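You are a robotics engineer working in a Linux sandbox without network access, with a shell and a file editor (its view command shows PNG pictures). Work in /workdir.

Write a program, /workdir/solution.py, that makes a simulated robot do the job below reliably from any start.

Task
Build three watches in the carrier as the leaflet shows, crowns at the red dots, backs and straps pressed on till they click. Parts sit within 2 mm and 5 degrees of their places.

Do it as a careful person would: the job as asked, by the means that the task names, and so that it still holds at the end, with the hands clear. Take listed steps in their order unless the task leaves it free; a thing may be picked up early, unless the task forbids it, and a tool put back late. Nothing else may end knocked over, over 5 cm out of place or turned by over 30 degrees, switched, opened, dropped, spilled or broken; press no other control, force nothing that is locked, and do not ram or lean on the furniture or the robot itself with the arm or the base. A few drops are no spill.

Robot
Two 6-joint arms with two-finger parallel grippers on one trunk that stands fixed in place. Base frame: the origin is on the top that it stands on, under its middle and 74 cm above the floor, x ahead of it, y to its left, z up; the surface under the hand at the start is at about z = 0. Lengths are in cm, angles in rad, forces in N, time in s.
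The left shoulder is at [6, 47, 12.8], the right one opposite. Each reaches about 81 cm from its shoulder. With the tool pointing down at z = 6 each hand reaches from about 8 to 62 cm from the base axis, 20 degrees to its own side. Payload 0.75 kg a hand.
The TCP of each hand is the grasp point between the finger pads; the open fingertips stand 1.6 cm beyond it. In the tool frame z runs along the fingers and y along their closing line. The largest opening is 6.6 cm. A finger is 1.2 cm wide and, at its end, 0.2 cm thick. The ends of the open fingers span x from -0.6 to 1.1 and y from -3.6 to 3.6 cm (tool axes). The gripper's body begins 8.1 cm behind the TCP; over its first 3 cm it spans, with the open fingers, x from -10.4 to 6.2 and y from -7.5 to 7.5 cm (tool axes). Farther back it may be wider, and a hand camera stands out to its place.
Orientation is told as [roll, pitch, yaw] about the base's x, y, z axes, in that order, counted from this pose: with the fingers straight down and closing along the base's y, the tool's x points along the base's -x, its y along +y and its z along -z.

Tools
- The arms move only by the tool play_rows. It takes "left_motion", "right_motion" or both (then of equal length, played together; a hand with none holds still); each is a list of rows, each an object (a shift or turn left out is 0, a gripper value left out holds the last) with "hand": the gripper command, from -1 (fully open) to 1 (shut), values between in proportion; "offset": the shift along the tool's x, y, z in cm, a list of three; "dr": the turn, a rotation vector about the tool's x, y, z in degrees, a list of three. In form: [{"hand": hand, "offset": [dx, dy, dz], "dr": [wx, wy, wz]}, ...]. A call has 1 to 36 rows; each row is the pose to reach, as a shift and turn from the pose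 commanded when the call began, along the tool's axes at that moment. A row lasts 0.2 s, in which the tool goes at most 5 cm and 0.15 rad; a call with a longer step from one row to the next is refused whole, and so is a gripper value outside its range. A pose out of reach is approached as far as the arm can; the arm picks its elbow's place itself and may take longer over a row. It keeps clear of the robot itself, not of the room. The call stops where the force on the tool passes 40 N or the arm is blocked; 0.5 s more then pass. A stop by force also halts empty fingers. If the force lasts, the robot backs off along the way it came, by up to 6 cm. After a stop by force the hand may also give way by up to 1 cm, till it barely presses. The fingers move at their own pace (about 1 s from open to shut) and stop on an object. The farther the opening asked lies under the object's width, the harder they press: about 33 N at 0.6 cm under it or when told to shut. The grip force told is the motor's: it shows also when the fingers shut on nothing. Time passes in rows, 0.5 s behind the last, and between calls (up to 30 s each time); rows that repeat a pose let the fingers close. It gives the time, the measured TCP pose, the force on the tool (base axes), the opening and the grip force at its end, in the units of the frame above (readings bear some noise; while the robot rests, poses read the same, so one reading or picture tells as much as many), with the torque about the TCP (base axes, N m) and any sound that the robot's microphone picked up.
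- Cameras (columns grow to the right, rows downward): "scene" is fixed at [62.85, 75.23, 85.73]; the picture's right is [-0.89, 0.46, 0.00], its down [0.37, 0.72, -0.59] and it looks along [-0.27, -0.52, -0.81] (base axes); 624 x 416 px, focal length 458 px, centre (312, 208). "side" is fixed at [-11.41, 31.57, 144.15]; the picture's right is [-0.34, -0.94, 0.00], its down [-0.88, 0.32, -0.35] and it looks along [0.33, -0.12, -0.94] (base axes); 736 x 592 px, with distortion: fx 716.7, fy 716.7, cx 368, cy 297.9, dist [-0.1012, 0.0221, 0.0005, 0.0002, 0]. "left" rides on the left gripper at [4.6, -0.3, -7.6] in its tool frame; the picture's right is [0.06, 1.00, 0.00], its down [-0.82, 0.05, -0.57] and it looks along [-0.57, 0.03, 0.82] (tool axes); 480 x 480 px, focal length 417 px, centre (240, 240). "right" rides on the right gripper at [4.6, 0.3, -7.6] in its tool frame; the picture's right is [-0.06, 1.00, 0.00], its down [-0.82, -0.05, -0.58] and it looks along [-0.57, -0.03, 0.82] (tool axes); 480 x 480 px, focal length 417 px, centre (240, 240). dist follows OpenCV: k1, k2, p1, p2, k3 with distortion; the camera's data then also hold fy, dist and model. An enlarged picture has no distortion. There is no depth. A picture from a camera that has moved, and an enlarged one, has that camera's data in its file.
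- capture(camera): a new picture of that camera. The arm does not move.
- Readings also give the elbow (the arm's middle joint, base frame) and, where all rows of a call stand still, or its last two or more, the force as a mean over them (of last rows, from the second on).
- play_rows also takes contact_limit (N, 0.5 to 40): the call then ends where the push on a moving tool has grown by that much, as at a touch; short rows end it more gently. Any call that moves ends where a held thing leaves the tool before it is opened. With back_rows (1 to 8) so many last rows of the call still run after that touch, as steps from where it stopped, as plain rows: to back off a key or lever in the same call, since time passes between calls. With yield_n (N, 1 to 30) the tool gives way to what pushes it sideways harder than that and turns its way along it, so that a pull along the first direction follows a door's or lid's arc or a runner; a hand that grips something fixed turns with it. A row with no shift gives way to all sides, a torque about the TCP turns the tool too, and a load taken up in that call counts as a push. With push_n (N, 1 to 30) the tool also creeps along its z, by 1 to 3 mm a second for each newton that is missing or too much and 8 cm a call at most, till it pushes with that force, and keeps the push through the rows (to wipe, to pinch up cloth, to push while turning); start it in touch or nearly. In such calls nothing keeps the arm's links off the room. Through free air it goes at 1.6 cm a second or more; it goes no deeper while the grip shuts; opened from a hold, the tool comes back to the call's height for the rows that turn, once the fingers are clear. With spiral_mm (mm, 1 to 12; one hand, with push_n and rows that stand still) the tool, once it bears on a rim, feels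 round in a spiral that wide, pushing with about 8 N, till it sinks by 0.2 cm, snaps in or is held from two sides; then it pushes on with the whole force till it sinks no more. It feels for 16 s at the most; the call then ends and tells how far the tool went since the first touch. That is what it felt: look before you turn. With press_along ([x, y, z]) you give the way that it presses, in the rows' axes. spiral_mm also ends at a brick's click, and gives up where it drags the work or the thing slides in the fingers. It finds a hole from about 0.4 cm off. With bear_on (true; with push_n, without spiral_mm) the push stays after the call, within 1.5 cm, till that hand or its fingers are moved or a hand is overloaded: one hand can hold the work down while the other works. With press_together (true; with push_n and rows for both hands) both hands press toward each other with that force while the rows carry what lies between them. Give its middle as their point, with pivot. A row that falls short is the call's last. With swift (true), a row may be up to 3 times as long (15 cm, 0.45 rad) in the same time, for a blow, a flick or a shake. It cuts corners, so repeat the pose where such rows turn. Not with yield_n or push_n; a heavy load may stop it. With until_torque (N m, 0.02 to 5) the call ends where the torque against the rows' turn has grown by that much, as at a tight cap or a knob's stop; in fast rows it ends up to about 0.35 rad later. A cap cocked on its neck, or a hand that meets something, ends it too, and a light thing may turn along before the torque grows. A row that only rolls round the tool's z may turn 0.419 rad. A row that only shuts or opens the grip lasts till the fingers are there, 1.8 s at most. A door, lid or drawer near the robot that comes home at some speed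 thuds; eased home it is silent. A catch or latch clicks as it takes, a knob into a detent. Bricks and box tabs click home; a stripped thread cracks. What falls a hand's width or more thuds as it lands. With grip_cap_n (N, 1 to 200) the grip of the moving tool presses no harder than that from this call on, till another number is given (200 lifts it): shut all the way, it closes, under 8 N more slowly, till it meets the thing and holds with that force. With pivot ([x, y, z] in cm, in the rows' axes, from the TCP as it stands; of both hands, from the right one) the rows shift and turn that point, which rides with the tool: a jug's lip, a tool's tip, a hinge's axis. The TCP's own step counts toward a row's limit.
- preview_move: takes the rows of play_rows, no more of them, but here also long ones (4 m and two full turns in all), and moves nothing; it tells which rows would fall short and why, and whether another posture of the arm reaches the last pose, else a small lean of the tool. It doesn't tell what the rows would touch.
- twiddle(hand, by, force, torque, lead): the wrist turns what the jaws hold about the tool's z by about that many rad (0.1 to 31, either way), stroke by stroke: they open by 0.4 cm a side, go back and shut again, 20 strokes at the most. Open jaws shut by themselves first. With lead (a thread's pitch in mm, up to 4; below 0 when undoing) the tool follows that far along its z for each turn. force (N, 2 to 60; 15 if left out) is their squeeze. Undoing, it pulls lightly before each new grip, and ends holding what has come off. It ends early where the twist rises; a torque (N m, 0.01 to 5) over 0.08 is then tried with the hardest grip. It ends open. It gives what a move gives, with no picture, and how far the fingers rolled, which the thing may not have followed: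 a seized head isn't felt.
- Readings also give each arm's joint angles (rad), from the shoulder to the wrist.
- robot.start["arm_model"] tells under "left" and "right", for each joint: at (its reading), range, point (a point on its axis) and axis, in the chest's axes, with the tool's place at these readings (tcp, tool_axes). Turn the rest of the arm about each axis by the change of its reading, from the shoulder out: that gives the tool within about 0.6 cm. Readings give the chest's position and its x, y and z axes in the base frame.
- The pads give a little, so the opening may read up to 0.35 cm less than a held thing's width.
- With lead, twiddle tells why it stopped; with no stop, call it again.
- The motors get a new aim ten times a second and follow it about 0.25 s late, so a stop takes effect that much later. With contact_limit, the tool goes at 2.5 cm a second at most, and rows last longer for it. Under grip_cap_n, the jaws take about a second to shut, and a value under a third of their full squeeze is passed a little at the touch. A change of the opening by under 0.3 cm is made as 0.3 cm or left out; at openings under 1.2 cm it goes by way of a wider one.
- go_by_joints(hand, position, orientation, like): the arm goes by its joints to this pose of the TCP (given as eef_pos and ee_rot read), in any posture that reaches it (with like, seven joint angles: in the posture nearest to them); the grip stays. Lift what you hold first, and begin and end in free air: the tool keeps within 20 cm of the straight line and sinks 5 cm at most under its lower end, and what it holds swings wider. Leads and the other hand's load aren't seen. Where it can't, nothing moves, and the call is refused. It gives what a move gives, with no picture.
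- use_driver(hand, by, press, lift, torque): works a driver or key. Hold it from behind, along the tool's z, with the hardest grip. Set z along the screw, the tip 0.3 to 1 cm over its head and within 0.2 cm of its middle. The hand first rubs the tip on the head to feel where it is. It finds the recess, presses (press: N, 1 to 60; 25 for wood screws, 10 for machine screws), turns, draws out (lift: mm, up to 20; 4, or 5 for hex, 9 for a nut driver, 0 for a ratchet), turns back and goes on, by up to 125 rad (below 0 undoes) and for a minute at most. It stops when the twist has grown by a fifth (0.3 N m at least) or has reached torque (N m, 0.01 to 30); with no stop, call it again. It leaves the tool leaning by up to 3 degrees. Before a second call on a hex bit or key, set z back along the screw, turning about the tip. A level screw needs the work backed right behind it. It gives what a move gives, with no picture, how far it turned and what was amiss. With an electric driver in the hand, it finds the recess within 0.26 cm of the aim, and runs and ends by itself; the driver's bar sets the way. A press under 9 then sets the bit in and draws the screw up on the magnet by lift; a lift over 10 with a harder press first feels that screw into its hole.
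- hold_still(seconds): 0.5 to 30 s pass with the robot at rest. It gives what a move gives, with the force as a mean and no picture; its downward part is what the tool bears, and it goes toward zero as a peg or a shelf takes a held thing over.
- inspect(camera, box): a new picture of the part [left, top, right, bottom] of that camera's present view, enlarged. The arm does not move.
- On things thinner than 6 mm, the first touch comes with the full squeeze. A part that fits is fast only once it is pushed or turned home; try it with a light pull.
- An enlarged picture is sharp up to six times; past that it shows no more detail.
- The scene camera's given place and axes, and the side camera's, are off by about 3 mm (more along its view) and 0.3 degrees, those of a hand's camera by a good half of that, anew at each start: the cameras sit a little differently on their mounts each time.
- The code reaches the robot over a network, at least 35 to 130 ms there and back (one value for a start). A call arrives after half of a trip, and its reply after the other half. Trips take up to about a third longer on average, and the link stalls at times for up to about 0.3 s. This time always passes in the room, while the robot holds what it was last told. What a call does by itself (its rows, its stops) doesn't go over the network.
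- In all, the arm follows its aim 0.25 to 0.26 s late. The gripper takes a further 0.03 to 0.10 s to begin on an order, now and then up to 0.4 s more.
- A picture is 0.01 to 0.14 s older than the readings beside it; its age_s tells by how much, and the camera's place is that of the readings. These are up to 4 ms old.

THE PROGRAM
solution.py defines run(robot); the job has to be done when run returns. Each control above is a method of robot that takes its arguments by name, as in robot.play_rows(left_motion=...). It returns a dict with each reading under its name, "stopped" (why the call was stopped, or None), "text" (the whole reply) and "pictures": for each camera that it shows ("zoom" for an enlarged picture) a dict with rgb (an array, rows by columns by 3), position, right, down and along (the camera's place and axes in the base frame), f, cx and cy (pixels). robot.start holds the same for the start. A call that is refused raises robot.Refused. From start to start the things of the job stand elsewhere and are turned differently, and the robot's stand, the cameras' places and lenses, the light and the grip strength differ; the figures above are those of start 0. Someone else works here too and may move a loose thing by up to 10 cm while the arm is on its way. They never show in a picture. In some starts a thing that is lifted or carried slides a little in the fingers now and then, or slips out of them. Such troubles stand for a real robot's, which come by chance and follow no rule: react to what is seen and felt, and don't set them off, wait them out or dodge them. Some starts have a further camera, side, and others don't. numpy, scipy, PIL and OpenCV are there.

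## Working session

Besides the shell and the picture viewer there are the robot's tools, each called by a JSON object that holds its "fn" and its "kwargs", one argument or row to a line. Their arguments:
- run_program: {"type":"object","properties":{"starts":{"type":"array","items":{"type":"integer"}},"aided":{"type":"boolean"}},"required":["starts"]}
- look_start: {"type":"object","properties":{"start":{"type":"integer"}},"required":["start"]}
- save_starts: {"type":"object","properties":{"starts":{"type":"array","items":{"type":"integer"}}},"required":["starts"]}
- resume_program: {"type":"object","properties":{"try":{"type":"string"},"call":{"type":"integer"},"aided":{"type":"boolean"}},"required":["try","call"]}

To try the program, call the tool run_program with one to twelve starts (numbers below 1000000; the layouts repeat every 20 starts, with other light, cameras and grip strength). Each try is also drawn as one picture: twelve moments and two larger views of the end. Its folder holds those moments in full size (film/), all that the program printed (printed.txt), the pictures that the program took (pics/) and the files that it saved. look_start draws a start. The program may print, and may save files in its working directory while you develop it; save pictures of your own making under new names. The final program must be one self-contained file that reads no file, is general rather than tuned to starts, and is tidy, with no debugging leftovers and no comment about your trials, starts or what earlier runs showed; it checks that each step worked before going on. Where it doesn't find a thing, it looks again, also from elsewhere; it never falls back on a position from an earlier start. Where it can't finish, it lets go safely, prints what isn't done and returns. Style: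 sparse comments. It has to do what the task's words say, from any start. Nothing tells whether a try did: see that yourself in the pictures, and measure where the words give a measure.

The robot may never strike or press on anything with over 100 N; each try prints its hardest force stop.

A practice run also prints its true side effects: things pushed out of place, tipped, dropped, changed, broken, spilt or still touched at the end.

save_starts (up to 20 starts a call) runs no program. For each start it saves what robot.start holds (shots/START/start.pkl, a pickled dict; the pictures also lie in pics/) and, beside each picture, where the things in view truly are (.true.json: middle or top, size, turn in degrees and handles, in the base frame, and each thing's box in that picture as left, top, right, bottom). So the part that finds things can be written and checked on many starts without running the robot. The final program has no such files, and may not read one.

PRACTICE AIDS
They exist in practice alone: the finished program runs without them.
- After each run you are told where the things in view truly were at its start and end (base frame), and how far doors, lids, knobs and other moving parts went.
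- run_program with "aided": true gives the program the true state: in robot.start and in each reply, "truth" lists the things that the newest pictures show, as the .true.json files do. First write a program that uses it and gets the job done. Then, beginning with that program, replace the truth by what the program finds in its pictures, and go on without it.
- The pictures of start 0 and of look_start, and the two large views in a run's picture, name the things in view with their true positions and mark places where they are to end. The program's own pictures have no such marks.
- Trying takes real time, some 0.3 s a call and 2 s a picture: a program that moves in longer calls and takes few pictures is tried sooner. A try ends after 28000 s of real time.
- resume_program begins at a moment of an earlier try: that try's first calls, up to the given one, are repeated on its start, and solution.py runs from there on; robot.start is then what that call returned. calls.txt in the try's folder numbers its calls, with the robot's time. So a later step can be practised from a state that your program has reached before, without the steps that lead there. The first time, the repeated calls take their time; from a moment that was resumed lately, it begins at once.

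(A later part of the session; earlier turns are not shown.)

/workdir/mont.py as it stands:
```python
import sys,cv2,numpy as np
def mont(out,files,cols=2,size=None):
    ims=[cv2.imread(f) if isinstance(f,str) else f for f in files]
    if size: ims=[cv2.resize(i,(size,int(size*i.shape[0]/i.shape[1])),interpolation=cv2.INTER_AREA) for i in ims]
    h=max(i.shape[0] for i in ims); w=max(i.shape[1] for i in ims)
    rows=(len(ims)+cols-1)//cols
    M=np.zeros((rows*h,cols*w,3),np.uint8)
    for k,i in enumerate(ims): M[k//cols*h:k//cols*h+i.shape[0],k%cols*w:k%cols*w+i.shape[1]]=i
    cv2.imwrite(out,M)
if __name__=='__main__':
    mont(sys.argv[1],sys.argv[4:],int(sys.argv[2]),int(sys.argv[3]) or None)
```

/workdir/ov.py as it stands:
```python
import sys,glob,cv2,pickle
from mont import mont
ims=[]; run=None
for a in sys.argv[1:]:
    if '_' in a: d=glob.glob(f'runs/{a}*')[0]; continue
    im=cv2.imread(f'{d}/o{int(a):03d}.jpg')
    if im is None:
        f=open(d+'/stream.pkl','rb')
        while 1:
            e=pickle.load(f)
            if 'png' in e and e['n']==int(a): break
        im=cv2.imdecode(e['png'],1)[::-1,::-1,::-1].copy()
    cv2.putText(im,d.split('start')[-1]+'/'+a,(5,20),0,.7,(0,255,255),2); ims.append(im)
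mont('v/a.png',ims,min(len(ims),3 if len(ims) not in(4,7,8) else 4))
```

{"fn": "run_program", "kwargs": {
  "starts": [120,121,122,123,124,125,126,127,128,129],
  "aided": false
}}

```text
start 120: the program ran to its end; ended at 1247 s after 837 calls; force stops 0; side effects: none; picture: runs/054_start120/film.png
truly, at the start (base frame, cm): black watch case middle [32.7, 29.3, 0.5], turned -119.0 degrees; framed main board middle [49.9, 45.0, 1.5], turned -85.0 degrees; silver watch cell middle [42.3, 44.3, 1.5], turned -85.0 degrees; white watch case middle [37.7, 59.0, 0.5], turned 56.0 degrees; framed main board middle [50.6, 37.5, 1.5], turned -85.0 degrees; silver watch cell middle [43.0, 36.8, 1.5], turned -85.0 degrees; pink watch case middle [30.7, 43.9, 0.5], turned 101.0 degrees; framed main board middle [51.3, 30.1, 1.5], turned -85.0 degrees; silver watch cell middle [43.7, 29.4, 1.5], turned -85.0 degrees; black back cover middle [19.3, -26.0, 1.6], turned -111.0 degrees; black buckle strap middle [31.0, -29.7, 1.4], turned -111.0 degrees; black holed strap middle [30.6, -34.5, 1.3], turned -111.0 degrees; white back cover middle [24.6, -12.0, 1.6], turned -111.0 degrees; white buckle strap middle [37.4, -12.5, 1.4], turned -111.0 degrees; white holed strap middle [37.1, -17.3, 1.3], turned -111.0 degrees; pink back cover middle [22.0, -19.0, 1.6], turned -111.0 degrees
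truly, at the end (base frame, cm): black watch case middle [34.9, 17.9, 1.9], turned -90.0 degrees; framed main board middle [35.0, 18.1, 1.9], turned -90.0 degrees; silver watch cell middle [34.7, 18.1, 2.0], turned -90.0 degrees; white watch case middle [35.0, 9.9, 1.9], turned -90.0 degrees; framed main board middle [34.9, 1.9, 1.9], turned -90.0 degrees; silver watch cell middle [34.7, 10.0, 2.0], turned -90.0 degrees; pink watch case middle [35.0, 1.8, 1.9], turned -90.0 degrees; framed main board middle [35.0, 10.0, 1.9], turned -90.0 degrees; silver watch cell middle [34.6, 1.9, 2.0], turned -90.0 degrees; black back cover middle [34.9, 18.1, 2.6], turned -90.0 degrees; black buckle strap middle [28.0, 18.1, 2.2], turned -90.0 degrees; black holed strap middle [43.2, 18.0, 2.1], turned -90.0 degrees; white back cover middle [35.0, 10.0, 2.6], turned -89.0 degrees; white buckle strap middle [28.1, 10.0, 2.2], turned -90.0 degrees; white holed strap middle [43.3, 10.0, 2.1], turned -91.0 degrees; pink back cover middle [35.0, 2.0, 2.6], turned -90.0 degrees
the three watches are built
real 1292.7674369812012

start 121: the program ran to its end; ended at 1369 s after 911 calls; force stops 0; side effects: none; picture: runs/054_start121/film.png
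truly, at the start (base frame, cm): black watch case middle [30.3, 15.5, 0.5], turned 62.0 degrees; framed main board middle [50.1, 25.1, 1.5], turned -90.0 degrees; silver watch cell middle [42.5, 25.0, 1.5], turned -90.0 degrees; white watch case middle [20.7, 20.2, 0.5], turned -115.0 degrees; framed main board middle [50.2, 17.6, 1.5], turned -90.0 degrees; silver watch cell middle [42.6, 17.5, 1.5], turned -90.0 degrees; pink watch case middle [18.3, 32.7, 0.5], turned -53.0 degrees; framed main board middle [50.2, 10.1, 1.5], turned -90.0 degrees; silver watch cell middle [42.6, 10.0, 1.5], turned -90.0 degrees; black back cover middle [27.0, -50.2, 1.6], turned -100.0 degrees; black buckle strap middle [39.1, -51.8, 1.4], turned -100.0 degrees; black holed strap middle [39.6, -56.5, 1.3], turned -100.0 degrees; white back cover middle [29.6, -35.4, 1.6], turned -100.0 degrees; white buckle strap middle [42.4, -33.7, 1.4], turned -100.0 degrees; white holed strap middle [42.9, -38.4, 1.3], turned -100.0 degrees; pink back cover middle [28.3, -42.8, 1.6], turned -100.0 degrees
truly, at the end (base frame, cm): black watch case middle [35.0, -2.2, 1.9], turned -90.0 degrees; framed main board middle [35.0, -18.1, 1.9], turned -90.0 degrees; silver watch cell middle [34.6, -10.1, 2.0], turned -90.0 degrees; white watch case middle [35.0, -10.2, 1.9], turned -90.0 degrees; framed main board middle [35.0, -10.0, 1.9], turned -90.0 degrees; pink watch case middle [35.0, -18.2, 1.9], turned -90.0 degrees; framed main board middle [35.0, -2.0, 1.9], turned -91.0 degrees; silver watch cell middle [34.6, -2.1, 2.0], turned -91.0 degrees; black back cover middle [35.0, -2.0, 2.6], turned -90.0 degrees; black buckle strap middle [28.1, -2.0, 2.2], turned -90.0 degrees; black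 holed strap middle [43.3, -2.0, 2.1], turned -90.0 degrees; white back cover middle [35.0, -10.0, 2.6], turned -90.0 degrees; white buckle strap middle [28.1, -10.1, 2.2], turned -89.0 degrees; white holed strap middle [43.3, -10.0, 2.1], turned -90.0 degrees; pink back cover middle [35.0, -18.0, 2.6], turned -90.0 degrees; pink buckle strap middle [28.1, -18.0, 2.2], turned -91.0 degrees
the right arm was stopped: stopped in row 4 (right hand): the held thing left the tool; the commanded pose is 
the three watches are built
real 1393.3656113147736

start 122: the program ran to its end; ended at 1341 s after 875 calls; force stops 0; side effects: none; picture: runs/054_start122/film.png
truly, at the start (base frame, cm): black watch case middle [31.7, 29.5, 0.5], turned -97.0 degrees; framed main board middle [51.2, 40.1, 1.5], turned -96.0 degrees; silver watch cell middle [43.6, 41.0, 1.5], turned -96.0 degrees; white watch case middle [25.0, 37.8, 0.5], turned 127.0 degrees; framed main board middle [50.3, 32.7, 1.5], turned -96.0 degrees; silver watch cell middle [42.8, 33.5, 1.5], turned -96.0 degrees; pink watch case middle [16.7, 9.5, 0.5], turned -144.0 degrees; framed main board middle [49.5, 25.2, 1.5], turned -96.0 degrees; silver watch cell middle [41.9, 26.1, 1.5], turned -96.0 degrees; black back cover middle [22.1, -42.5, 1.6], turned -86.0 degrees; black buckle strap middle [34.3, -41.2, 1.4], turned -86.0 degrees; black holed strap middle [35.9, -45.7, 1.3], turned -86.0 degrees; white back cover middle [21.2, -27.6, 1.6], turned -86.0 degrees; white buckle strap middle [33.1, -22.8, 1.4], turned -86.0 degrees; white holed strap middle [34.8, -27.3, 1.3], turned -86.0 degrees; pink back cover middle [21.6, -35.0, 1.6], turned -86.0 degrees
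truly, at the end (base frame, cm): black watch case middle [35.0, 7.8, 1.9], turned -90.0 degrees; framed main board middle [35.0, -8.1, 1.9], turned -91.0 degrees; silver watch cell middle [34.7, -8.1, 2.0], turned -91.0 degrees; white watch case middle [35.0, -0.2, 1.9], turned -90.0 degrees; framed main board middle [35.1, 8.0, 1.9], turned -90.0 degrees; silver watch cell middle [34.6, 0.0, 2.0], turned -91.0 degrees; pink watch case middle [35.0, -8.2, 1.9], turned -90.0 degrees; framed main board middle [35.0, -0.1, 1.9], turned -91.0 degrees; silver watch cell middle [34.7, 8.0, 2.0], turned -90.0 degrees; black back cover middle [35.0, 8.0, 2.6], turned -90.0 degrees; black buckle strap middle [28.1, 7.9, 2.2], turned -90.0 degrees; black holed strap middle [43.3, 8.0, 2.1], turned -90.0 degrees; white back cover middle [35.0, 0.0, 2.6], turned -90.0 degrees; white buckle strap middle [28.1, 0.0, 2.2], turned -90.0 degrees; white holed strap middle [43.3, 0.0, 2.1], turned -90.0 degrees; pink back cover middle [35.0, -8.0, 2.6], turned -90.0 degrees
the three watches are built
real 1328.815304517746

start 123: the program ran to its end; ended at 1378 s after 958 calls; force stops 0; side effects: none; picture: runs/054_start123/film.png
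truly, at the start (base frame, cm): black watch case middle [40.0, 39.2, 0.5], turned 13.0 degrees; framed main board middle [48.2, 24.4, 1.5], turned -84.0 degrees; silver watch cell middle [40.6, 23.7, 1.5], turned -84.0 degrees; white watch case middle [15.8, -4.9, 0.5], turned 157.0 degrees; framed main board middle [48.9, 16.9, 1.5], turned -84.0 degrees; silver watch cell middle [41.3, 16.2, 1.5], turned -84.0 degrees; pink watch case middle [15.6, 24.0, 0.5], turned -62.0 degrees; framed main board middle [49.6, 9.5, 1.5], turned -84.0 degrees; silver watch cell middle [42.0, 8.7, 1.5], turned -84.0 degrees; black back cover middle [23.5, -46.9, 1.6], turned -112.0 degrees; black buckle strap middle [35.1, -50.9, 1.4], turned -112.0 degrees; black holed strap middle [34.6, -55.7, 1.3], turned -112.0 degrees; white back cover middle [29.0, -33.0, 1.6], turned -112.0 degrees; white buckle strap middle [41.8, -33.8, 1.4], turned -112.0 degrees; white holed strap middle [41.4, -38.5, 1.3], turned -112.0 degrees; pink back cover middle [26.2, -40.0, 1.6], turned -112.0 degrees
truly, at the end (base frame, cm): black watch case middle [35.0, -2.2, 1.9], turned -90.0 degrees; framed main board middle [35.0, -18.0, 1.9], turned -90.0 degrees; silver watch cell middle [34.7, -18.0, 2.0], turned -90.0 degrees; white watch case middle [35.0, -10.2, 1.9], turned -90.0 degrees; framed main board middle [35.0, -10.1, 1.9], turned -90.0 degrees; silver watch cell middle [34.7, -10.1, 2.0], turned -91.0 degrees; pink watch case middle [35.0, -18.2, 1.9], turned -90.0 degrees; framed main board middle [35.0, -2.1, 1.9], turned -90.0 degrees; silver watch cell middle [34.7, -2.0, 2.0], turned -90.0 degrees; black back cover middle [35.0, -2.0, 2.6], turned -90.0 degrees; black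 buckle strap middle [28.0, -2.1, 2.2], turned -89.0 degrees; black holed strap middle [43.2, -2.1, 2.1], turned -90.0 degrees; white back cover middle [35.0, -10.0, 2.6], turned -92.0 degrees; white buckle strap middle [28.0, -10.1, 2.2], turned -89.0 degrees; white holed strap middle [43.2, -10.1, 2.1], turned -90.0 degrees; pink back cover middle [35.0, -18.0, 2.6], turned -89.0 degrees
the case of the black watch is not where it was seen
the three watches are built
real 1443.9158890247345

start 124: the program ran to its end; ended at 1343 s after 904 calls; force stops 0; side effects: none; picture: runs/054_start124/film.png
truly, at the start (base frame, cm): black watch case middle [26.4, 26.9, 0.5], turned -66.0 degrees; framed main board middle [46.1, 36.2, 1.5], turned -81.0 degrees; silver watch cell middle [38.6, 35.0, 1.5], turned -81.0 degrees; white watch case middle [27.5, 18.2, 0.5], turned 87.0 degrees; framed main board middle [47.2, 28.8, 1.5], turned -81.0 degrees; silver watch cell middle [39.7, 27.6, 1.5], turned -81.0 degrees; pink watch case middle [21.3, 35.8, 0.5], turned 59.0 degrees; framed main board middle [48.4, 21.4, 1.5], turned -81.0 degrees; silver watch cell middle [40.8, 20.2, 1.5], turned -81.0 degrees; black back cover middle [28.9, -37.4, 1.6], turned -99.0 degrees; black buckle strap middle [41.0, -38.7, 1.4], turned -99.0 degrees; black holed strap middle [41.7, -43.5, 1.3], turned -99.0 degrees; white back cover middle [31.2, -22.6, 1.6], turned -99.0 degrees; white buckle strap middle [43.9, -20.6, 1.4], turned -99.0 degrees; white holed strap middle [44.5, -25.3, 1.3], turned -99.0 degrees; pink back cover middle [30.0, -30.0, 1.6], turned -99.0 degrees
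truly, at the end (base frame, cm): black watch case middle [35.0, 7.9, 1.9], turned -90.0 degrees; framed main board middle [35.0, 8.0, 1.9], turned -90.0 degrees; silver watch cell middle [34.6, 8.0, 2.0], turned -90.0 degrees; white watch case middle [35.0, -0.2, 1.9], turned -90.0 degrees; framed main board middle [34.9, -8.0, 1.9], turned -90.0 degrees; silver watch cell middle [34.7, 0.0, 2.0], turned -91.0 degrees; pink watch case middle [35.0, -8.2, 1.9], turned -90.0 degrees; framed main board middle [35.0, 0.0, 1.9], turned -90.0 degrees; silver watch cell middle [34.6, -8.0, 2.0], turned -90.0 degrees; black back cover middle [35.0, 8.0, 2.6], turned -89.0 degrees; black buckle strap middle [28.0, 8.0, 2.2], turned -90.0 degrees; black holed strap middle [43.2, 8.1, 2.1], turned -90.0 degrees; white back cover middle [35.0, 0.0, 2.6], turned -90.0 degrees; white buckle strap middle [28.1, 0.1, 2.2], turned -91.0 degrees; white holed strap middle [43.3, 0.0, 2.1], turned -90.0 degrees; pink back cover middle [35.0, -8.0, 2.6], turned -90.0 degrees
the three watches are built
real 1365.5554022789001

start 125: the program ran to its end; ended at 1391 s after 988 calls; force stops 0; side effects: none; picture: runs/054_start125/film.png
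truly, at the start (base frame, cm): black watch case middle [30.9, 50.4, 0.5], turned 108.0 degrees; framed main board middle [41.9, 35.4, 1.5], turned -82.0 degrees; silver watch cell middle [34.4, 34.3, 1.5], turned -82.0 degrees; white watch case middle [26.1, 21.3, 0.5], turned 179.0 degrees; framed main board middle [42.9, 27.9, 1.5], turned -82.0 degrees; silver watch cell middle [35.4, 26.9, 1.5], turned -82.0 degrees; pink watch case middle [21.3, 33.3, 0.5], turned -114.0 degrees; framed main board middle [44.0, 20.5, 1.5], turned -82.0 degrees; silver watch cell middle [36.4, 19.5, 1.5], turned -82.0 degrees; black back cover middle [23.1, -43.4, 1.6], turned -78.0 degrees; black buckle strap middle [35.0, -40.3, 1.4], turned -78.0 degrees; black holed strap middle [37.2, -44.5, 1.3], turned -78.0 degrees; white back cover middle [20.0, -28.7, 1.6], turned -78.0 degrees; white buckle strap middle [31.2, -22.3, 1.4], turned -78.0 degrees; white holed strap middle [33.4, -26.5, 1.3], turned -78.0 degrees; pink back cover middle [21.6, -36.1, 1.6], turned -78.0 degrees
truly, at the end (base frame, cm): black watch case middle [29.9, 7.9, 1.9], turned -90.0 degrees; framed main board middle [30.0, -8.0, 1.9], turned -90.0 degrees; silver watch cell middle [29.6, 8.1, 2.0], turned -90.0 degrees; white watch case middle [30.0, -0.2, 1.9], turned -91.0 degrees; silver watch cell middle [29.7, -8.0, 2.0], turned -90.0 degrees; pink watch case middle [30.0, -8.1, 1.9], turned -90.0 degrees; framed main board middle [29.9, 0.0, 1.9], turned -91.0 degrees; silver watch cell middle [29.6, -0.1, 2.0], turned -91.0 degrees; black back cover middle [29.9, 8.1, 2.6], turned -90.0 degrees; black buckle strap middle [23.0, 8.1, 2.2], turned -90.0 degrees; black holed strap middle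 [38.2, 8.1, 2.1], turned -90.0 degrees; white back cover middle [30.0, 0.0, 2.6], turned -91.0 degrees; white buckle strap middle [23.1, 0.1, 2.2], turned -91.0 degrees; white holed strap middle [38.3, -0.1, 2.1], turned -90.0 degrees; pink back cover middle [30.0, -8.0, 2.6], turned -90.0 degrees; pink buckle strap middle [23.0, -8.0, 2.2], turned -90.0 degrees
the three watches are built
real 1439.0497493743896

start 126: the program ran to its end; ended at 1418 s after 964 calls; force stops 0; side effects: none; picture: runs/054_start126/film.png
truly, at the start (base frame, cm): black watch case middle [21.8, 32.2, 0.5], turned 137.0 degrees; framed main board middle [48.6, 34.4, 1.5], turned -85.0 degrees; silver watch cell middle [41.0, 33.7, 1.5], turned -85.0 degrees; white watch case middle [26.5, 21.2, 0.5], turned 130.0 degrees; framed main board middle [49.2, 26.9, 1.5], turned -85.0 degrees; silver watch cell middle [41.6, 26.3, 1.5], turned -85.0 degrees; pink watch case middle [27.6, 40.2, 0.5], turned -86.0 degrees; framed main board middle [49.9, 19.4, 1.5], turned -85.0 degrees; silver watch cell middle [42.3, 18.8, 1.5], turned -85.0 degrees; black back cover middle [27.2, -41.3, 1.6], turned -74.0 degrees; black buckle strap middle [38.7, -37.3, 1.4], turned -74.0 degrees; black holed strap middle [41.3, -41.4, 1.3], turned -74.0 degrees; white back cover middle [23.0, -26.8, 1.6], turned -74.0 degrees; white buckle strap middle [33.7, -19.6, 1.4], turned -74.0 degrees; white holed strap middle [36.3, -23.7, 1.3], turned -74.0 degrees; pink back cover middle [25.1, -34.1, 1.6], turned -74.0 degrees
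truly, at the end (base frame, cm): black watch case middle [35.0, 7.9, 1.9], turned -90.0 degrees; silver watch cell middle [34.7, 0.0, 2.0], turned -90.0 degrees; white watch case middle [35.0, -0.2, 1.9], turned -90.0 degrees; silver watch cell middle [34.6, 8.0, 2.0], turned -87.0 degrees; pink watch case middle [35.0, -8.2, 1.9], turned -90.0 degrees; silver watch cell middle [34.6, -8.1, 2.0], turned -91.0 degrees; black back cover middle [35.0, 8.0, 2.6], turned -89.0 degrees; black buckle strap middle [28.0, 8.0, 2.2], turned -90.0 degrees; black holed strap middle [43.2, 8.0, 2.1], turned -90.0 degrees; white back cover middle [35.0, 0.0, 2.6], turned -90.0 degrees; white buckle strap middle [28.0, 0.0, 2.2], turned -90.0 degrees; white holed strap middle [43.2, -0.1, 2.1], turned -90.0 degrees; pink back cover middle [35.0, -8.0, 2.6], turned -90.0 degrees; pink buckle strap middle [28.0, -8.0, 2.2], turned -90.0 degrees; pink holed strap middle [43.3, -8.1, 2.1], turned -90.0 degrees; strap rest middle [33.3, -31.7, 0.7], turned -74.0 degrees
the carrier is not where it was
the right arm was stopped: stopped in row 6 (right hand): the held thing left the tool; the commanded pose is 
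the right arm was stopped: stopped in row 9 (right hand): the held thing left the tool; the commanded pose is 
the three watches are built
real 1432.8294019699097

start 127: the program ran to its end; ended at 2844 s after 2194 calls; force stops 0; side effects: none; picture: runs/054_start127/film.png
truly, at the start (base frame, cm): black watch case middle [9.7, 30.1, 0.5], turned -82.0 degrees; framed main board middle [39.5, 51.6, 1.5], turned -90.0 degrees; silver watch cell middle [31.9, 51.6, 1.5], turned -90.0 degrees; white watch case middle [19.8, 38.5, 0.5], turned -42.0 degrees; framed main board middle [39.5, 44.1, 1.5], turned -90.0 degrees; silver watch cell middle [31.9, 44.1, 1.5], turned -90.0 degrees; pink watch case middle [56.1, 32.2, 0.5], turned -54.0 degrees; framed main board middle [39.5, 36.6, 1.5], turned -90.0 degrees; silver watch cell middle [31.9, 36.6, 1.5], turned -90.0 degrees; black back cover middle [21.3, -27.1, 1.6], turned -95.0 degrees; black buckle strap middle [33.5, -27.6, 1.4], turned -95.0 degrees; black holed strap middle [34.5, -32.3, 1.3], turned -95.0 degrees; white back cover middle [22.6, -12.2, 1.6], turned -95.0 degrees; white buckle strap middle [35.2, -9.3, 1.4], turned -95.0 degrees; white holed strap middle [36.1, -14.0, 1.3], turned -95.0 degrees; pink back cover middle [22.0, -19.7, 1.6], turned -95.0 degrees
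truly, at the end (base frame, cm): black watch case middle [25.0, 17.9, 1.9], turned -91.0 degrees; framed main board middle [24.9, 2.0, 1.9], turned -90.0 degrees; silver watch cell middle [24.6, 2.0, 2.0], turned -90.0 degrees; white watch case middle [27.0, 9.3, 2.4], turned -96.0 degrees; framed main board middle [27.0, 9.5, 2.4], turned -97.0 degrees; silver watch cell middle [24.6, 18.0, 2.0], turned -91.0 degrees; pink watch case middle [25.0, 1.8, 1.9], turned -90.0 degrees; framed main board middle [24.9, 18.0, 1.9], turned -91.0 degrees; silver watch cell middle [27.3, 9.4, 2.3], turned -96.0 degrees; black back cover middle [25.0, 18.0, 2.6], turned -91.0 degrees; black buckle strap middle [18.1, 18.1, 2.2], turned -91.0 degrees; black holed strap middle [33.3, 18.0, 2.1], turned -90.0 degrees; white back cover middle [27.0, 9.4, 1.8], turned -96.0 degrees; white buckle strap middle [17.1, 14.0, 1.3], turned -90.0 degrees; white holed strap middle [36.1, -14.0, 1.3], turned -95.0 degrees; pink back cover middle [25.0, 2.0, 2.6], turned -90.0 degrees
the board of the white watch did not drop into the case
the left arm was stopped: stopped in row 2 (left hand): the held thing left the tool; the commanded pose is no
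the carrier is not where it was
the carrier is not where it was
the carrier is not where it was
the carrier is not where it was
the carrier is not where it was
the carrier is not where it was
the carrier is not where it was
the carrier is not where it was
the carrier is not where it was
the carrier is not where it was
the carrier is not where it was
the carrier is not where it was
the carrier is not where it was
the carrier is not where it was
the carrier is not where it was
the carrier is not where it was
the carrier is not where it was
the carrier is not where it was
the carrier is not where it was
the carrier is not where it was
the carrier is not where it was
the carrier is not where it was
the carrier is not where it was
the carrier is not where it was
the carrier is not where it was
the carrier is not where it was
the carrier is not where it was
the carrier is not where it was
the carrier is not where it was
the carrier is not where it was
the carrier is not where it was
the carrier is not where it was
the carrier is not where it was
the carrier is not where it was
the carrier is not where it was
the carrier is not where it was
the carrier is not where it was
the carrier is not where it was
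the carrier is not where it was
the carrier is not where it was
the carrier is not where it was
the carrier is not where it was
the carrier is not where it was
the carrier is not where it was
the carrier is not where it was
the carrier is not where it was
the carrier is not where it was
not done: buckle strap of the white watch, holed strap of the white watch
real 2749.375619649887

start 128: the program ran to its end; ended at 1606 s after 1060 calls; force stops 1, the hardest at 43 N; side effects: none; picture: runs/054_start128/film.png
truly, at the start (base frame, cm): black watch case middle [30.4, 37.9, 0.5], turned 144.0 degrees; framed main board middle [50.1, 28.8, 1.5], turned -89.0 degrees; silver watch cell middle [42.5, 28.7, 1.5], turned -89.0 degrees; white watch case middle [24.6, 19.2, 0.5], turned 163.0 degrees; framed main board middle [50.2, 21.3, 1.5], turned -89.0 degrees; silver watch cell middle [42.6, 21.2, 1.5], turned -89.0 degrees; pink watch case middle [48.8, 44.1, 0.5], turned 96.0 degrees; framed main board middle [50.2, 13.8, 1.5], turned -89.0 degrees; silver watch cell middle [42.7, 13.7, 1.5], turned -89.0 degrees; black back cover middle [32.6, -48.3, 1.6], turned -66.0 degrees; black buckle strap middle [43.5, -42.7, 1.4], turned -66.0 degrees; black holed strap middle [46.6, -46.3, 1.3], turned -66.0 degrees; white back cover middle [26.4, -34.6, 1.6], turned -66.0 degrees; white buckle strap middle [35.9, -25.9, 1.4], turned -66.0 degrees; white holed strap middle [39.0, -29.5, 1.3], turned -66.0 degrees; pink back cover middle [29.5, -41.4, 1.6], turned -66.0 degrees
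truly, at the end (base frame, cm): black watch case middle [35.0, 2.9, 1.9], turned -90.0 degrees; framed main board middle [34.9, -13.1, 1.9], turned -90.0 degrees; silver watch cell middle [34.6, -13.0, 2.0], turned -92.0 degrees; white watch case middle [35.0, -5.2, 1.9], turned -90.0 degrees; framed main board middle [35.0, 3.1, 1.9], turned -90.0 degrees; pink watch case middle [35.0, -13.2, 1.9], turned -90.0 degrees; framed main board middle [35.0, -5.0, 1.9], turned -90.0 degrees; silver watch cell middle [34.7, -5.0, 2.0], turned -91.0 degrees; black back cover middle [35.0, 3.1, 2.6], turned -90.0 degrees; black buckle strap middle [28.1, 3.0, 2.2], turned -90.0 degrees; black holed strap middle [43.3, 3.1, 2.1], turned -90.0 degrees; white back cover middle [35.0, -5.0, 2.6], turned -90.0 degrees; white buckle strap middle [28.1, -5.0, 2.2], turned -90.0 degrees; white holed strap middle [43.3, -5.0, 2.1], turned -89.0 degrees; pink back cover middle [35.0, -13.0, 2.6], turned -90.0 degrees; pink buckle strap middle [28.0, -13.0, 2.2], turned -90.0 degrees
the left arm was stopped: stopped in row 16 (left hand): the held thing left the tool; the commanded pose is n
the right arm was stopped: stopped in row 4 (right hand): the held thing left the tool; the commanded pose is 
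the left arm was stopped: stopped in row 5 (left hand): the held thing left the tool; the commanded pose is no
the left arm was stopped: stopped in row 5 (left hand): the held thing left the tool; the commanded pose is no
the three watches are built
real 1570.575914144516

start 129: the program ran to its end; ended at 1348 s after 905 calls; force stops 0; side effects: none; picture: runs/054_start129/film.png
truly, at the start (base frame, cm): black watch case middle [60.2, 34.6, 0.5], turned 127.0 degrees; framed main board middle [49.7, 35.5, 1.5], turned -95.0 degrees; silver watch cell middle [42.2, 36.1, 1.5], turned -95.0 degrees; white watch case middle [43.7, 46.3, 0.5], turned -19.0 degrees; framed main board middle [49.1, 28.1, 1.5], turned -95.0 degrees; silver watch cell middle [41.6, 28.7, 1.5], turned -95.0 degrees; pink watch case middle [29.0, 41.1, 0.5], turned -128.0 degrees; framed main board middle [48.5, 20.6, 1.5], turned -95.0 degrees; silver watch cell middle [41.0, 21.2, 1.5], turned -95.0 degrees; black back cover middle [23.8, -38.9, 1.6], turned -115.0 degrees; black buckle strap middle [35.2, -43.5, 1.4], turned -115.0 degrees; black holed strap middle [34.4, -48.2, 1.3], turned -115.0 degrees; white back cover middle [30.1, -25.3, 1.6], turned -115.0 degrees; white buckle strap middle [42.9, -26.8, 1.4], turned -115.0 degrees; white holed strap middle [42.2, -31.5, 1.3], turned -115.0 degrees; pink back cover middle [27.0, -32.1, 1.6], turned -115.0 degrees
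truly, at the end (base frame, cm): black watch case middle [35.0, 7.9, 1.9], turned -90.0 degrees; white watch case middle [35.0, -0.2, 1.9], turned -90.0 degrees; silver watch cell middle [34.7, 8.0, 2.0], turned -91.0 degrees; pink watch case middle [35.0, -8.2, 1.9], turned -90.0 degrees; framed main board middle [35.0, -0.1, 1.9], turned -90.0 degrees; silver watch cell middle [34.6, -0.1, 2.0], turned -90.0 degrees; black back cover middle [35.0, 8.0, 2.6], turned -90.0 degrees; black buckle strap middle [28.0, 8.0, 2.2], turned -89.0 degrees; black holed strap middle [43.3, 8.1, 2.1], turned -89.0 degrees; white back cover middle [35.0, 0.0, 2.6], turned -90.0 degrees; white buckle strap middle [28.1, -0.1, 2.2], turned -90.0 degrees; white holed strap middle [43.3, 0.0, 2.1], turned -90.0 degrees; pink back cover middle [35.0, -8.0, 2.6], turned -90.0 degrees; pink buckle strap middle [28.0, -8.1, 2.2], turned -90.0 degrees; pink holed strap middle [43.2, -8.0, 2.1], turned -90.0 degrees; strap rest middle [34.7, -35.7, 0.7], turned -115.0 degrees
the cell of the pink watch is not where it was put
the right arm was stopped: stopped in row 12 (right hand): the held thing left the tool; the commanded pose is
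the right arm was stopped: stopped in row 8 (right hand): the held thing left the tool; the commanded pose is 
the three watches are built
real 1351.759479045868
```

```bash
cd /workdir; grep -n -E "INSTALL|   P |EVENT" runs/054_start127/log.txt | cut -c1-130 | head -50
```

```text
27:[  67 c37] INSTALL case of the pink watch True real 83 MB 168
52:[ 136 c72] INSTALL case of the black watch True real 161 MB 172
79:[ 174 c97] INSTALL case of the white watch True real 199 MB 172
110:[ 215 c127] INSTALL board of the pink watch True real 242 MB 172
158:[ 268 c175] INSTALL board of the black watch True real 301 MB 172
188:[ 303 c204]    P the board of the white watch did not drop into the case
190:[ 305 c206]    EVENT stopped in row 2 (left hand): the held thing left the tool; the commanded pose is now the  []
191:[ 305 c206]    P the left arm was stopped: stopped in row 2 (left hand): the held thing left the tool; the commanded pose is n
220:[ 334 c220] INSTALL board of the white watch True real 375 MB 173
261:[ 388 c267] INSTALL cell of the pink watch True real 437 MB 173
303:[ 441 c316] INSTALL cell of the black watch True real 496 MB 173
343:[ 488 c361] INSTALL cell of the white watch True real 551 MB 173
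376:[ 542 c400]    EVENT  ['heard: snap']
384:[ 547 c404] INSTALL back of the pink watch True real 613 MB 173
451:[ 636 c468]    EVENT  ['heard: snap']
459:[ 640 c472] INSTALL back of the black watch True real 708 MB 173
492:[ 704 c514]    EVENT  ['heard: snap']
500:[ 709 c518] INSTALL back of the white watch True real 773 MB 174
566:[ 812 c589]    EVENT  ['heard: snap']
574:[ 817 c593] INSTALL buckle strap of the pink watch True real 876 MB 175
636:[ 904 c647]    EVENT  ['heard: snap']
644:[ 909 c651] INSTALL buckle strap of the black watch True real 967 MB 175
694:[ 987 c696]    P the carrier is not where it was
732:[1021 c724]    P the carrier is not where it was
770:[1055 c752]    P the carrier is not where it was
811:[1086 c779]    P the carrier is not where it was
849:[1120 c806]    P the carrier is not where it was
887:[1152 c833]    P the carrier is not where it was
925:[1184 c860]    P the carrier is not where it was
963:[1216 c887]    P the carrier is not where it was
1001:[1250 c915]    P the carrier is not where it was
1041:[1283 c943]    P the carrier is not where it was
1079:[1316 c971]    P the carrier is not where it was
1117:[1348 c998]    P the carrier is not where it was
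1159:[1387 c1031]    P the carrier is not where it was
1197:[1420 c1059]    P the carrier is not where it was
1235:[1454 c1087]    P the carrier is not where it was
1254:[1468 c1099] INSTALL buckle strap of the white watch False real 1525 MB 178
1291:[1534 c1145]    EVENT  ['heard: snap, pop']
1328:[1586 c1184]    EVENT  ['heard: snap']
1336:[1592 c1188] INSTALL holed strap of the pink watch True real 1637 MB 178
1398:[1681 c1247]    EVENT  ['heard: snap']
1406:[1687 c1251] INSTALL holed strap of the black watch True real 1712 MB 178
1443:[1720 c1273]    P the carrier is not where it was
1483:[1756 c1303]    P the carrier is not where it was
1523:[1791 c1332]    P the carrier is not where it was
1561:[1821 c1357]    P the carrier is not where it was
1601:[1854 c1385]    P the carrier is not where it was
1641:[1888 c1414]    P the carrier is not where it was
1684:[1921 c1443]    P the carrier is not where it was
```

View /workdir/runs/054_start127/film.png

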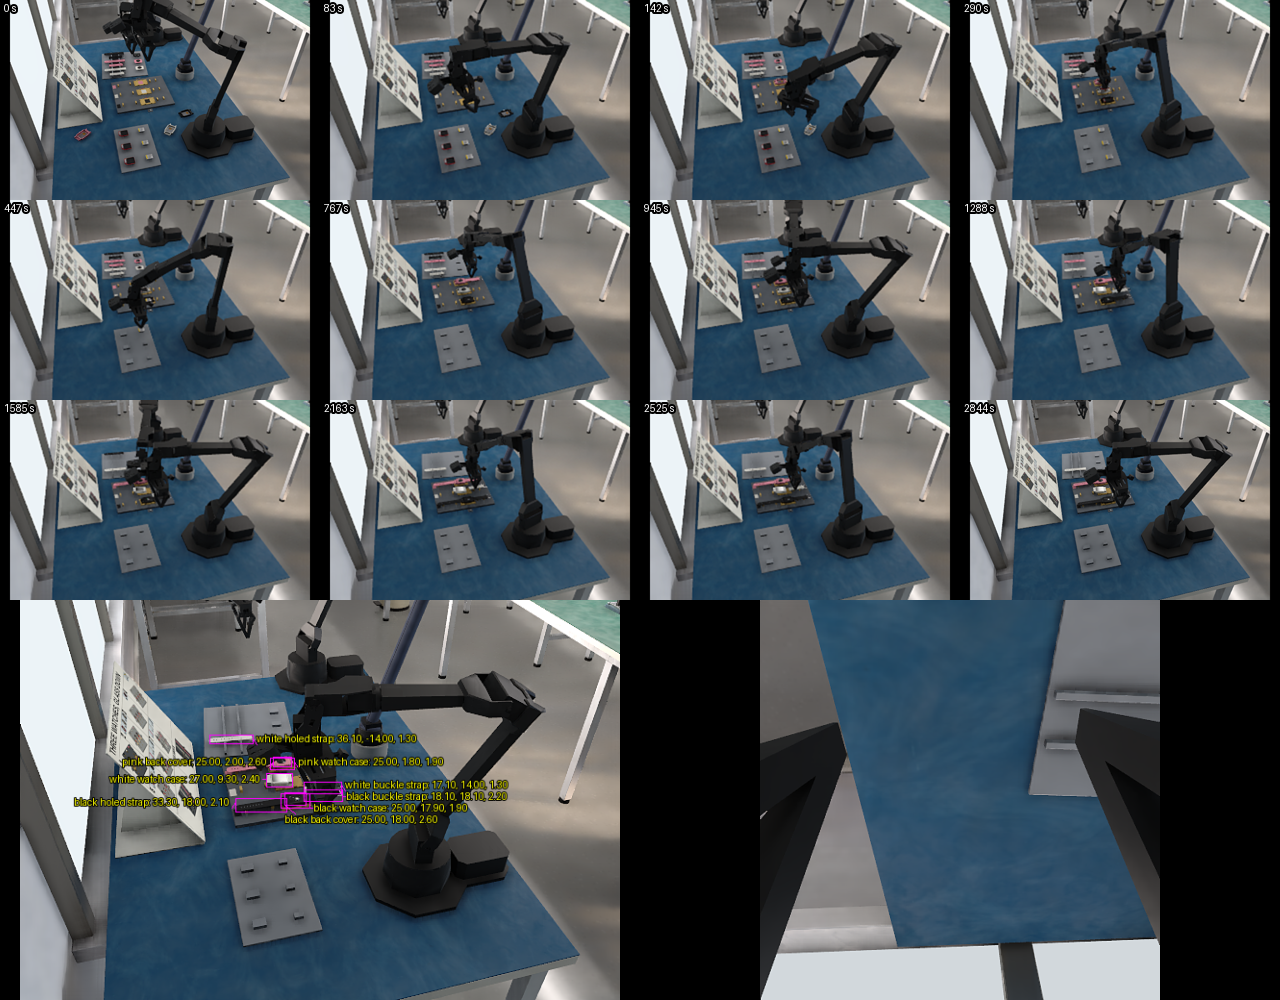

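```bash
cd /workdir && awk '{t=substr($0,2,4)+0} t>=690&&t<=712' runs/054_start127/log.txt | sed -E 's/ +/ /g' | cut -c1-130 | tail -22; echo ...;  awk '{t=substr($0,2,4)+0} t>=909&&t<=1000' runs/054_start127/log.txt | sed -E 's/ +/ /g' | cut -c1-130
```

```text
[ 695 c507] fit p193 carrier share 0.96 n 209 err 0.43 moved [ 0. -0.01 0.02] [-0. -0.1 0. ]
[ 695 c507] fit p193 carrier share 0.96 n 209 err 0.43 moved [-0. -0. 0.] [ 0. -0. -0.]
[ 699 c511] fit p194 carrier share 0.95 n 177 err 0.37 moved [-0.04 0.02 -0.03] [0.1 0.1 0.1]
[ 699 c511] servo True p194 [-0.02 -0.08 0.13] [ 0. 0.2 -0.2] r 42
[ 702 c513] press [-0.2, -1.6, 9.5] [24.8 9.76 2.89 0.17]
[ 704 c514] EVENT ['heard: snap']
[ 704 c514] press [2.4, -2.5, 12.6] [24.76 9.82 2.79 0.28]
[ 706 c515] press [-0.4, 2.2, -3.4] [24.72 9.88 2.81 0.17]
[ 709 c518] fit p195 carrier share 0.87 n 291 err 0.47 moved [ 0.03 -0. 0.01] [-0.1 -0. -0.1]
[ 709 c518] fit p195 case share 0.98 n 70 err 0.25 moved [-0.03 -0.02 0. ] [ 0. -0. -0.3]
[ 709 c518] fit p195 back share 1.00 n 117 err 0.18 moved [-0.04 -0.04 0.01] [-0.2 -0.2 -0.4]
[ 709 c518] seen p195 back [0. 0.01 0.01] [-0.2 -0.2 0.1] True
[ 709 c518] pressed back of the white watch True popped 0
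[ 709 c518] INSTALL back of the white watch True real 773 MB 174
...
[ 909 c651] fit p234 carrier share 0.95 n 146 err 0.48 moved [-0.11 -0.03 -0.29] [ 0.4 0.8 -0.4]
[ 909 c651] fit p234 carrier share 0.95 n 146 err 0.46 moved [ 0. 0. -0.01] [0. 0.1 0. ]
[ 909 c651] fit p234 watch share 0.79 n 43 err 0.48 moved [-0.03 0.05 0. ] [-0. -0. 0.3]
[ 909 c651] ALONG p234 buckle black [ 0. -0. 0.] [0. 0. 0.] case [-0.06 0.01 -0. ] [-0. -0. 0.3] True
[ 909 c651] pressed buckle strap of the black watch True popped 0
[ 909 c651] INSTALL buckle strap of the black watch True real 967 MB 175
[ 924 c654] FOUND buckle strap of the white watch [ 39.88 -9.79 0.97 -95.97] p235
[ 932 c656] fit p236 buckle share 1.00 n 161 err 0.10 moved [-0.24 -0.11 0.16] [ 0.3 -0.1 0.2]
[ 934 c657] fingers 3.20 -> 3.22 0.0 [36.94 -9.44 4.26 -5.9 ]
[ 937 c660] fit p237 buckle share 1.00 n 153 err 0.11 moved [-0.02 -0.01 -0.02] [ 0. -0. 0.1]
[ 937 c660] servo True p237 [-0.03 -0.03 -0.01] [ 0.1 0. -0.2] r 49
[ 938 c662] fit p238 buckle share 0.99 n 155 err 0.24 moved [-0.01 0.04 -0.04] [-0.2 0. 0. ]
[ 938 c662] servo True p238 [-0.08 -0.04 -0. ] [-0. -0.4 -0.3] r 49
[ 940 c663] fingers 0.00 -> 2.13 9.1 [36.7 -9.16 1.56 -6.02]
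[ 942 c664] picked buckle strap of the white watch right heading 90 lean 0 opening 2.13 9.3 [-0.07 -0. -0. ] [-0. 0.4 -0. ]
[ 945 c666] fit p239 carrier share 0.99 n 146 err 0.57 moved [-0.06 -0.01 -0. ] [-0. 0. 0.1]
[ 945 c666] fit p239 buckle share 0.97 n 108 err 0.16 moved [-0.02 -0.08 -0.11] [ 0.3 -0. 0.4]
[ 945 c666] fit p239 carrier share 0.99 n 146 err 0.57 moved [-0. -0. 0.] [-0. 0. 0.]
[ 947 c668] fit p240 buckle share 1.00 n 110 err 0.13 moved [-0. -0.01 0.01] [ 0.2 -0. 0. ]
[ 947 c668] fit p240 carrier share 0.96 n 124 err 0.56 moved [ 0.03 -0.04 -0.01] [-0. 0.1 0.1]
[ 947 c668] servo True p240 [-0.04 -0.05 0.05] [-0.1 -0.3 -0.2] r 55
[ 949 c670] fit p241 buckle share 1.00 n 110 err 0.13 moved [ 0. 0.01 -0.01] [ 0.1 -0. -0. ]
[ 949 c670] fit p241 carrier share 0.95 n 116 err 0.50 moved [-0.04 -0. 0.04] [-0.1 -0. -0. ]
[ 949 c670] servo True p241 [ 0.03 -0.06 -0.04] [ 0.1 -0.1 -0.4] r 55
[ 950 c671] fingers 2.93 -> 2.94 0.0 [18.57 6.27 1.69 -1.24]
[ 954 c674] fit p242 carrier share 0.92 n 312 err 0.62 moved [ 0.07 0.06 -0.03] [ 0.3 -0.1 -0.2]
[ 954 c674] fit p242 watch share 0.97 n 81 err 0.40 moved [-0. 0.02 0. ] [ 0. -0. -0.1]
[ 954 c674] fit p242 buckle share 1.00 n 169 err 0.22 moved [-0. 0.02 -0.05] [-0.8 -0.2 0.1]
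[ 954 c674] seen p242 buckle [ 4.12 -0.94 -0.83] [ 0.4 -0.1 -0.3] away
[ 954 c674] fit p242 buckle share 0.98 n 165 err 0.18 moved [-0. 0. 0.] [-0. -0. 0.]
[ 954 c674] put [ 4. -3.3]
[ 964 c677] fit p243 carrier share 0.97 n 226 err 0.59 moved [ 0.01 0.02 -0.07] [ 0.3 -0. -0.1]
[ 964 c677] fit p243 carrier share 0.97 n 228 err 0.59 moved [ 0. -0. 0.] [-0. 0. 0.]
[ 964 c677] fit p243 buckle share 1.00 n 160 err 0.16 moved [0.02 0.01 0. ] [-0. 0. 0.1]
[ 967 c678] fingers 3.20 -> 3.22 0.1 [18.33 5.44 4.17 -0.2 ]
[ 970 c681] fit p244 carrier share 0.99 n 153 err 0.63 moved [ 0. -0.02 0.06] [-0.2 0.1 0.3]
[ 970 c681] fit p244 buckle share 0.98 n 162 err 0.22 moved [-0.03 -0.02 -0. ] [ 0. -0. -0.2]
[ 970 c681] servo True p244 [ 0.01 -0.04 -0.06] [ 0.2 0.1 -0.3] r 43
[ 971 c683] fit p245 carrier share 0.95 n 146 err 0.55 moved [-0. 0.01 0.02] [-0.1 -0. -0.1]
[ 971 c683] fit p245 buckle share 0.96 n 159 err 0.51 moved [-0. 0. -0.] [ 0. -0. 0.2]
[ 971 c683] servo True p245 [ 0.02 0.03 -0.04] [ 0.1 -0.1 -0.4] r 43
[ 974 c684] fingers 0.00 -> 2.13 9.0 [18.31 5.5 1.18 -0.54]
[ 975 c685] picked buckle strap of the white watch left heading 90 lean 0 opening 2.13 9.1 [ 0.02 0. -0.04] [-0. 0.1 -0. ]
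[ 978 c687] fit p246 carrier share 0.93 n 102 err 0.53 moved [ 0.01 0.04 -0.03] [ 0.2 0.2 -0.1]
[ 978 c687] fit p246 buckle share 0.97 n 70 err 0.26 moved [ 0.01 0.07 -0.06] [ 0.2 -0. -0. ]
[ 978 c687] fit p246 carrier share 0.93 n 102 err 0.53 moved [ 0. -0. 0.] [-0. -0. 0.]
[ 981 c690] fit p247 buckle share 1.00 n 74 err 0.29 moved [ 0. 0.03 -0.01] [-0. -0. -0.]
[ 981 c690] fit p247 carrier share 0.97 n 61 err 0.49 moved [-0.03 0.02 0. ] [-0. -0.2 -0. ]
[ 985 c694] fit p248 buckle share 1.00 n 75 err 0.29 moved [ 0. 0. -0.] [ 0. -0. -0.]
[ 985 c694] fit p248 carrier share 0.99 n 61 err 0.49 moved [ 0. -0. -0.] [ 0. -0.1 0. ]
[ 985 c694] servo True p248 [ 0.02 -0.08 0.01] [ 0.3 -0.3 -0.5] r 40
[ 987 c696] fit p249 buckle share 0.97 n 79 err 0.30 moved [0.01 0. 0.01] [ 0.9 -0. -0.1]
[ 987 c696] fit p249 carrier share 0.63 n 25 err 0.41 moved [-0.02 -0. -0.1 ] [ 0.2 -0.4 -0.1]
[ 987 c696] ! servo the carrier is not where it was
[ 987 c696] ! put the carrier is not where it was
[ 987 c696] P the carrier is not where it was
[ 988 c697] fingers 0.00 -> 2.13 9.9 [19.21 9.72 2.21 0.28]
[ 992 c700] fit p250 carrier share 0.95 n 110 err 0.53 moved [ 0.01 -0.02 0. ] [-0.2 -0.5 -0. ]
[ 992 c700] fit p250 buckle share 1.00 n 125 err 0.34 moved [-0. -0. 0.06] [0.7 0. 0. ]
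[ 992 c700] fit p250 carrier share 0.95 n 111 err 0.54 moved [-0. -0. 0.] [-0. -0. -0.]
[ 996 c704] fit p251 buckle share 1.00 n 125 err 0.34 moved [ 0. -0. 0.01] [ 0.2 0. -0. ]
[ 996 c704] fit p251 carrier share 0.87 n 98 err 0.58 moved [0.01 0.06 0.03] [0. 0.1 0.1]
[ 996 c704] servo True p251 [-0.05 -0.16 -0. ] [-0.6 -0.4 -0.5] r 36
[ 998 c706] fit p252 buckle share 1.00 n 126 err 0.29 moved [ 0. -0. -0.04] [-0.4 0. -0.1]
[ 998 c706] fit p252 carrier share 0.92 n 108 err 0.65 moved [-0.03 -0. -0.02] [ 0.1 -0. 0. ]
[ 998 c706] servo True p252 [-0.02 -0.05 -0.09] [ 0.3 0.6 -0.4] r 36
[1000 c707] fingers 2.93 -> 2.94 0.1 [18.3 13.53 1.2 0.14]
```

```bash
cd /workdir && python ov.py 054_start127 242 246 247 249 254 259 && grep -n "pop\|lifted\|case" runs/054_start127/log.txt | grep -v "fit p" | tail -12 | cut -c1-170; grep -E "fit p[0-9]+ watch" runs/054_start127/log.txt | awk '{t=substr($0,2,4)+0} t>=950' | sed -E 's/ +/ /g' | awk '$7<0.8 || NR%12==0' | head -30
```

```text
1411:[1689 c1253]  ALONG p424 holed black [0. 0. 0.] [-0.  0.  0.] case [-0.   -0.02 -0.  ] [-0.  -0.  -0.9] True
1415:[1692 c1255]  ALONG p425 holed pink [0. 0. 0.] [ 0.  0. -0.] case [ 0.05 -0.06 -0.  ] [ 0.  -0.  -0.1] True
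1419:[1696 c1257]  ALONG p426 buckle black [-0. -0. -0.] [ 0. -0.  0.] case [-0.01  0.03 -0.  ] [-0.  -0.  -0.8] True
1423:[1699 c1259]  ALONG p427 buckle pink [0. 0. 0.] [-0.  0. -0.] case [ 0.04 -0.06 -0.  ] [ 0.  -0.  -0.1] True
2071:[2252 c1717]  ALONG p586 holed black [ 0. -0.  0.] [ 0. -0.  0.] case [-0.01  0.03 -0.  ] [-0.  -0.  -0.8] True
2075:[2255 c1719]  ALONG p587 holed pink [-0. -0.  0.] [-0.  0. -0.] case [ 0.05  0.02 -0.  ] [ 0.  -0.   0.1] True
2080:[2259 c1721]  ALONG p588 buckle black [-0. -0. -0.] [ 0. -0.  0.] case [-0.01  0.03 -0.  ] [-0.  -0.  -0.8] True
2084:[2262 c1723]  ALONG p589 buckle pink [-0.  0.  0.] [-0.  0.  0.] case [ 0.06 -0.05 -0.  ] [ 0.  -0.  -0.2] True
2724:[2828 c2187]  ALONG p745 holed black [ 0. -0.  0.] [ 0.  0. -0.] case [ 0.01 -0.03 -0.  ] [-0.  -0.  -0.6] True
2728:[2832 c2189]  ALONG p746 holed pink [ 0.  0. -0.] [-0. -0. -0.] case [ 0.06  0.   -0.  ] [ 0.  -0.   0.1] True
2733:[2835 c2191]  ALONG p747 buckle black [ 0. -0. -0.] [ 0.  0. -0.] case [ 0.01 -0.03 -0.  ] [-0.  -0.  -0.6] True
2737:[2839 c2193]  ALONG p748 buckle pink [0. 0. 0.] [ 0. -0.  0.] case [ 0.02 -0.06 -0.  ] [ 0.  -0.  -0.2] True
[1003 c710] fit p253 watch share 0.11 n 9 err 0.84 moved [-0. 0.02 0. ] [-0. -0. -0.]
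[1003 c710] fit p253 watch share 0.20 n 12 err 0.63 moved [0.35 0. 0.03] [ 0.2 0.1 -1. ]
[1036 c737] fit p262 watch share 0.09 n 5 err 0.95 moved [ 0. -0. -0.] [ 0. 0. -0.]
[1036 c737] fit p262 watch share 0.17 n 10 err 0.41 moved [0.28 0.03 0.02] [ 0. 0.2 -0.3]
[1068 c764] fit p271 watch share 0.13 n 10 err 0.66 moved [-0.03 0.03 0. ] [-0. 0. -0.1]
[1068 c764] fit p271 watch share 0.17 n 10 err 0.79 moved [0.35 0.01 0.03] [ 0.1 0.1 -0.6]
[1100 c791] fit p281 watch share 0.12 n 7 err 1.05 moved [0.03 0.02 0. ] [-0. 0. -0.]
[1100 c791] fit p281 watch share 0.21 n 12 err 0.43 moved [0.42 0.01 0.03] [-0.1 0.3 0.6]
[1133 c818] fit p290 watch share 0.10 n 7 err 0.51 moved [-0.03 0.02 0. ] [-0. -0. -0.]
[1133 c818] fit p290 watch share 0.19 n 11 err 0.35 moved [0.36 0. 0.04] [ 0.2 -0.5 -1.1]
[1165 c845] fit p299 watch share 0.10 n 4 err 0.48 moved [-0. -0.01 -0. ] [ 0. -0. 0.1]
[1165 c845] fit p299 watch share 0.26 n 15 err 0.81 moved [0.48 0.07 0. ] [ 0.6 0. -2. ]
[1198 c872] fit p308 watch share 0.10 n 5 err 0.69 moved [-0. -0.01 -0. ] [0. 0. 0.1]
[1198 c872] fit p308 watch share 0.17 n 10 err 0.68 moved [0.48 0.37 0.06] [ 0.2 -0. -2.7]
[1230 c899] fit p317 watch share 0.10 n 6 err 0.67 moved [0.01 0.02 0. ] [-0. -0. 0.1]
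[1230 c899] fit p317 watch share 0.16 n 9 err 0.59 moved [ 0.05 -0.05 -0. ] [ 0.5 0.1 -0.8]
[1265 c929] fit p327 watch share 0.19 n 11 err 0.55 moved [-0.02 0.02 0. ] [-0. -0. -0.1]
[1265 c929] fit p327 watch share 0.17 n 9 err 0.80 moved [0.05 0.06 0.01] [-0. 0. -1.4]
[1296 c955] fit p336 watch share 0.10 n 5 err 0.25 moved [-0. 0.02 0. ] [-0. 0. 0.]
[1296 c955] fit p336 watch share 0.21 n 12 err 0.59 moved [0.1 0.02 0.01] [-0.4 -0.1 0.6]
[1330 c983] fit p345 watch share 0.12 n 7 err 0.25 moved [-0.04 0.02 0. ] [-0. -0. -0.]
[1330 c983] fit p345 watch share 0.24 n 13 err 0.46 moved [0.54 0. 0.03] [-0.3 0.7 1.1]
[1362 c1010] fit p354 watch share 0.15 n 11 err 0.69 moved [-0. 0.01 0. ] [-0. 0. 0.]
[1362 c1010] fit p354 watch share 0.00 n 0 err 9.00 moved [ 0. -0. 0.] [ 0. -0. 0.]
[1400 c1043] fit p365 watch share 0.11 n 6 err 0.66 moved [-0. 0.02 0. ] [-0. 0. -0.]
[1400 c1043] fit p365 watch share 0.04 n 1 err 0.06 moved [ 0.06 -0.02 -0. ] [-0. 0. 0.1]
[1436 c1072] fit p374 watch share 0.18 n 11 err 0.85 moved [-0.03 -0. 0. ] [-0. -0. 0.1]
[1436 c1072] fit p374 watch share 0.14 n 7 err 0.42 moved [0.08 0.04 0. ] [-0. 0.1 -0.2]
[1468 c1099] fit p383 watch share 0.11 n 6 err 0.62 moved [-0.04 0.02 0. ] [-0. -0. -0.1]
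[1468 c1099] fit p383 watch share 0.23 n 14 err 0.65 moved [0.48 0. 0.03] [ 0. -0. -0.3]
```

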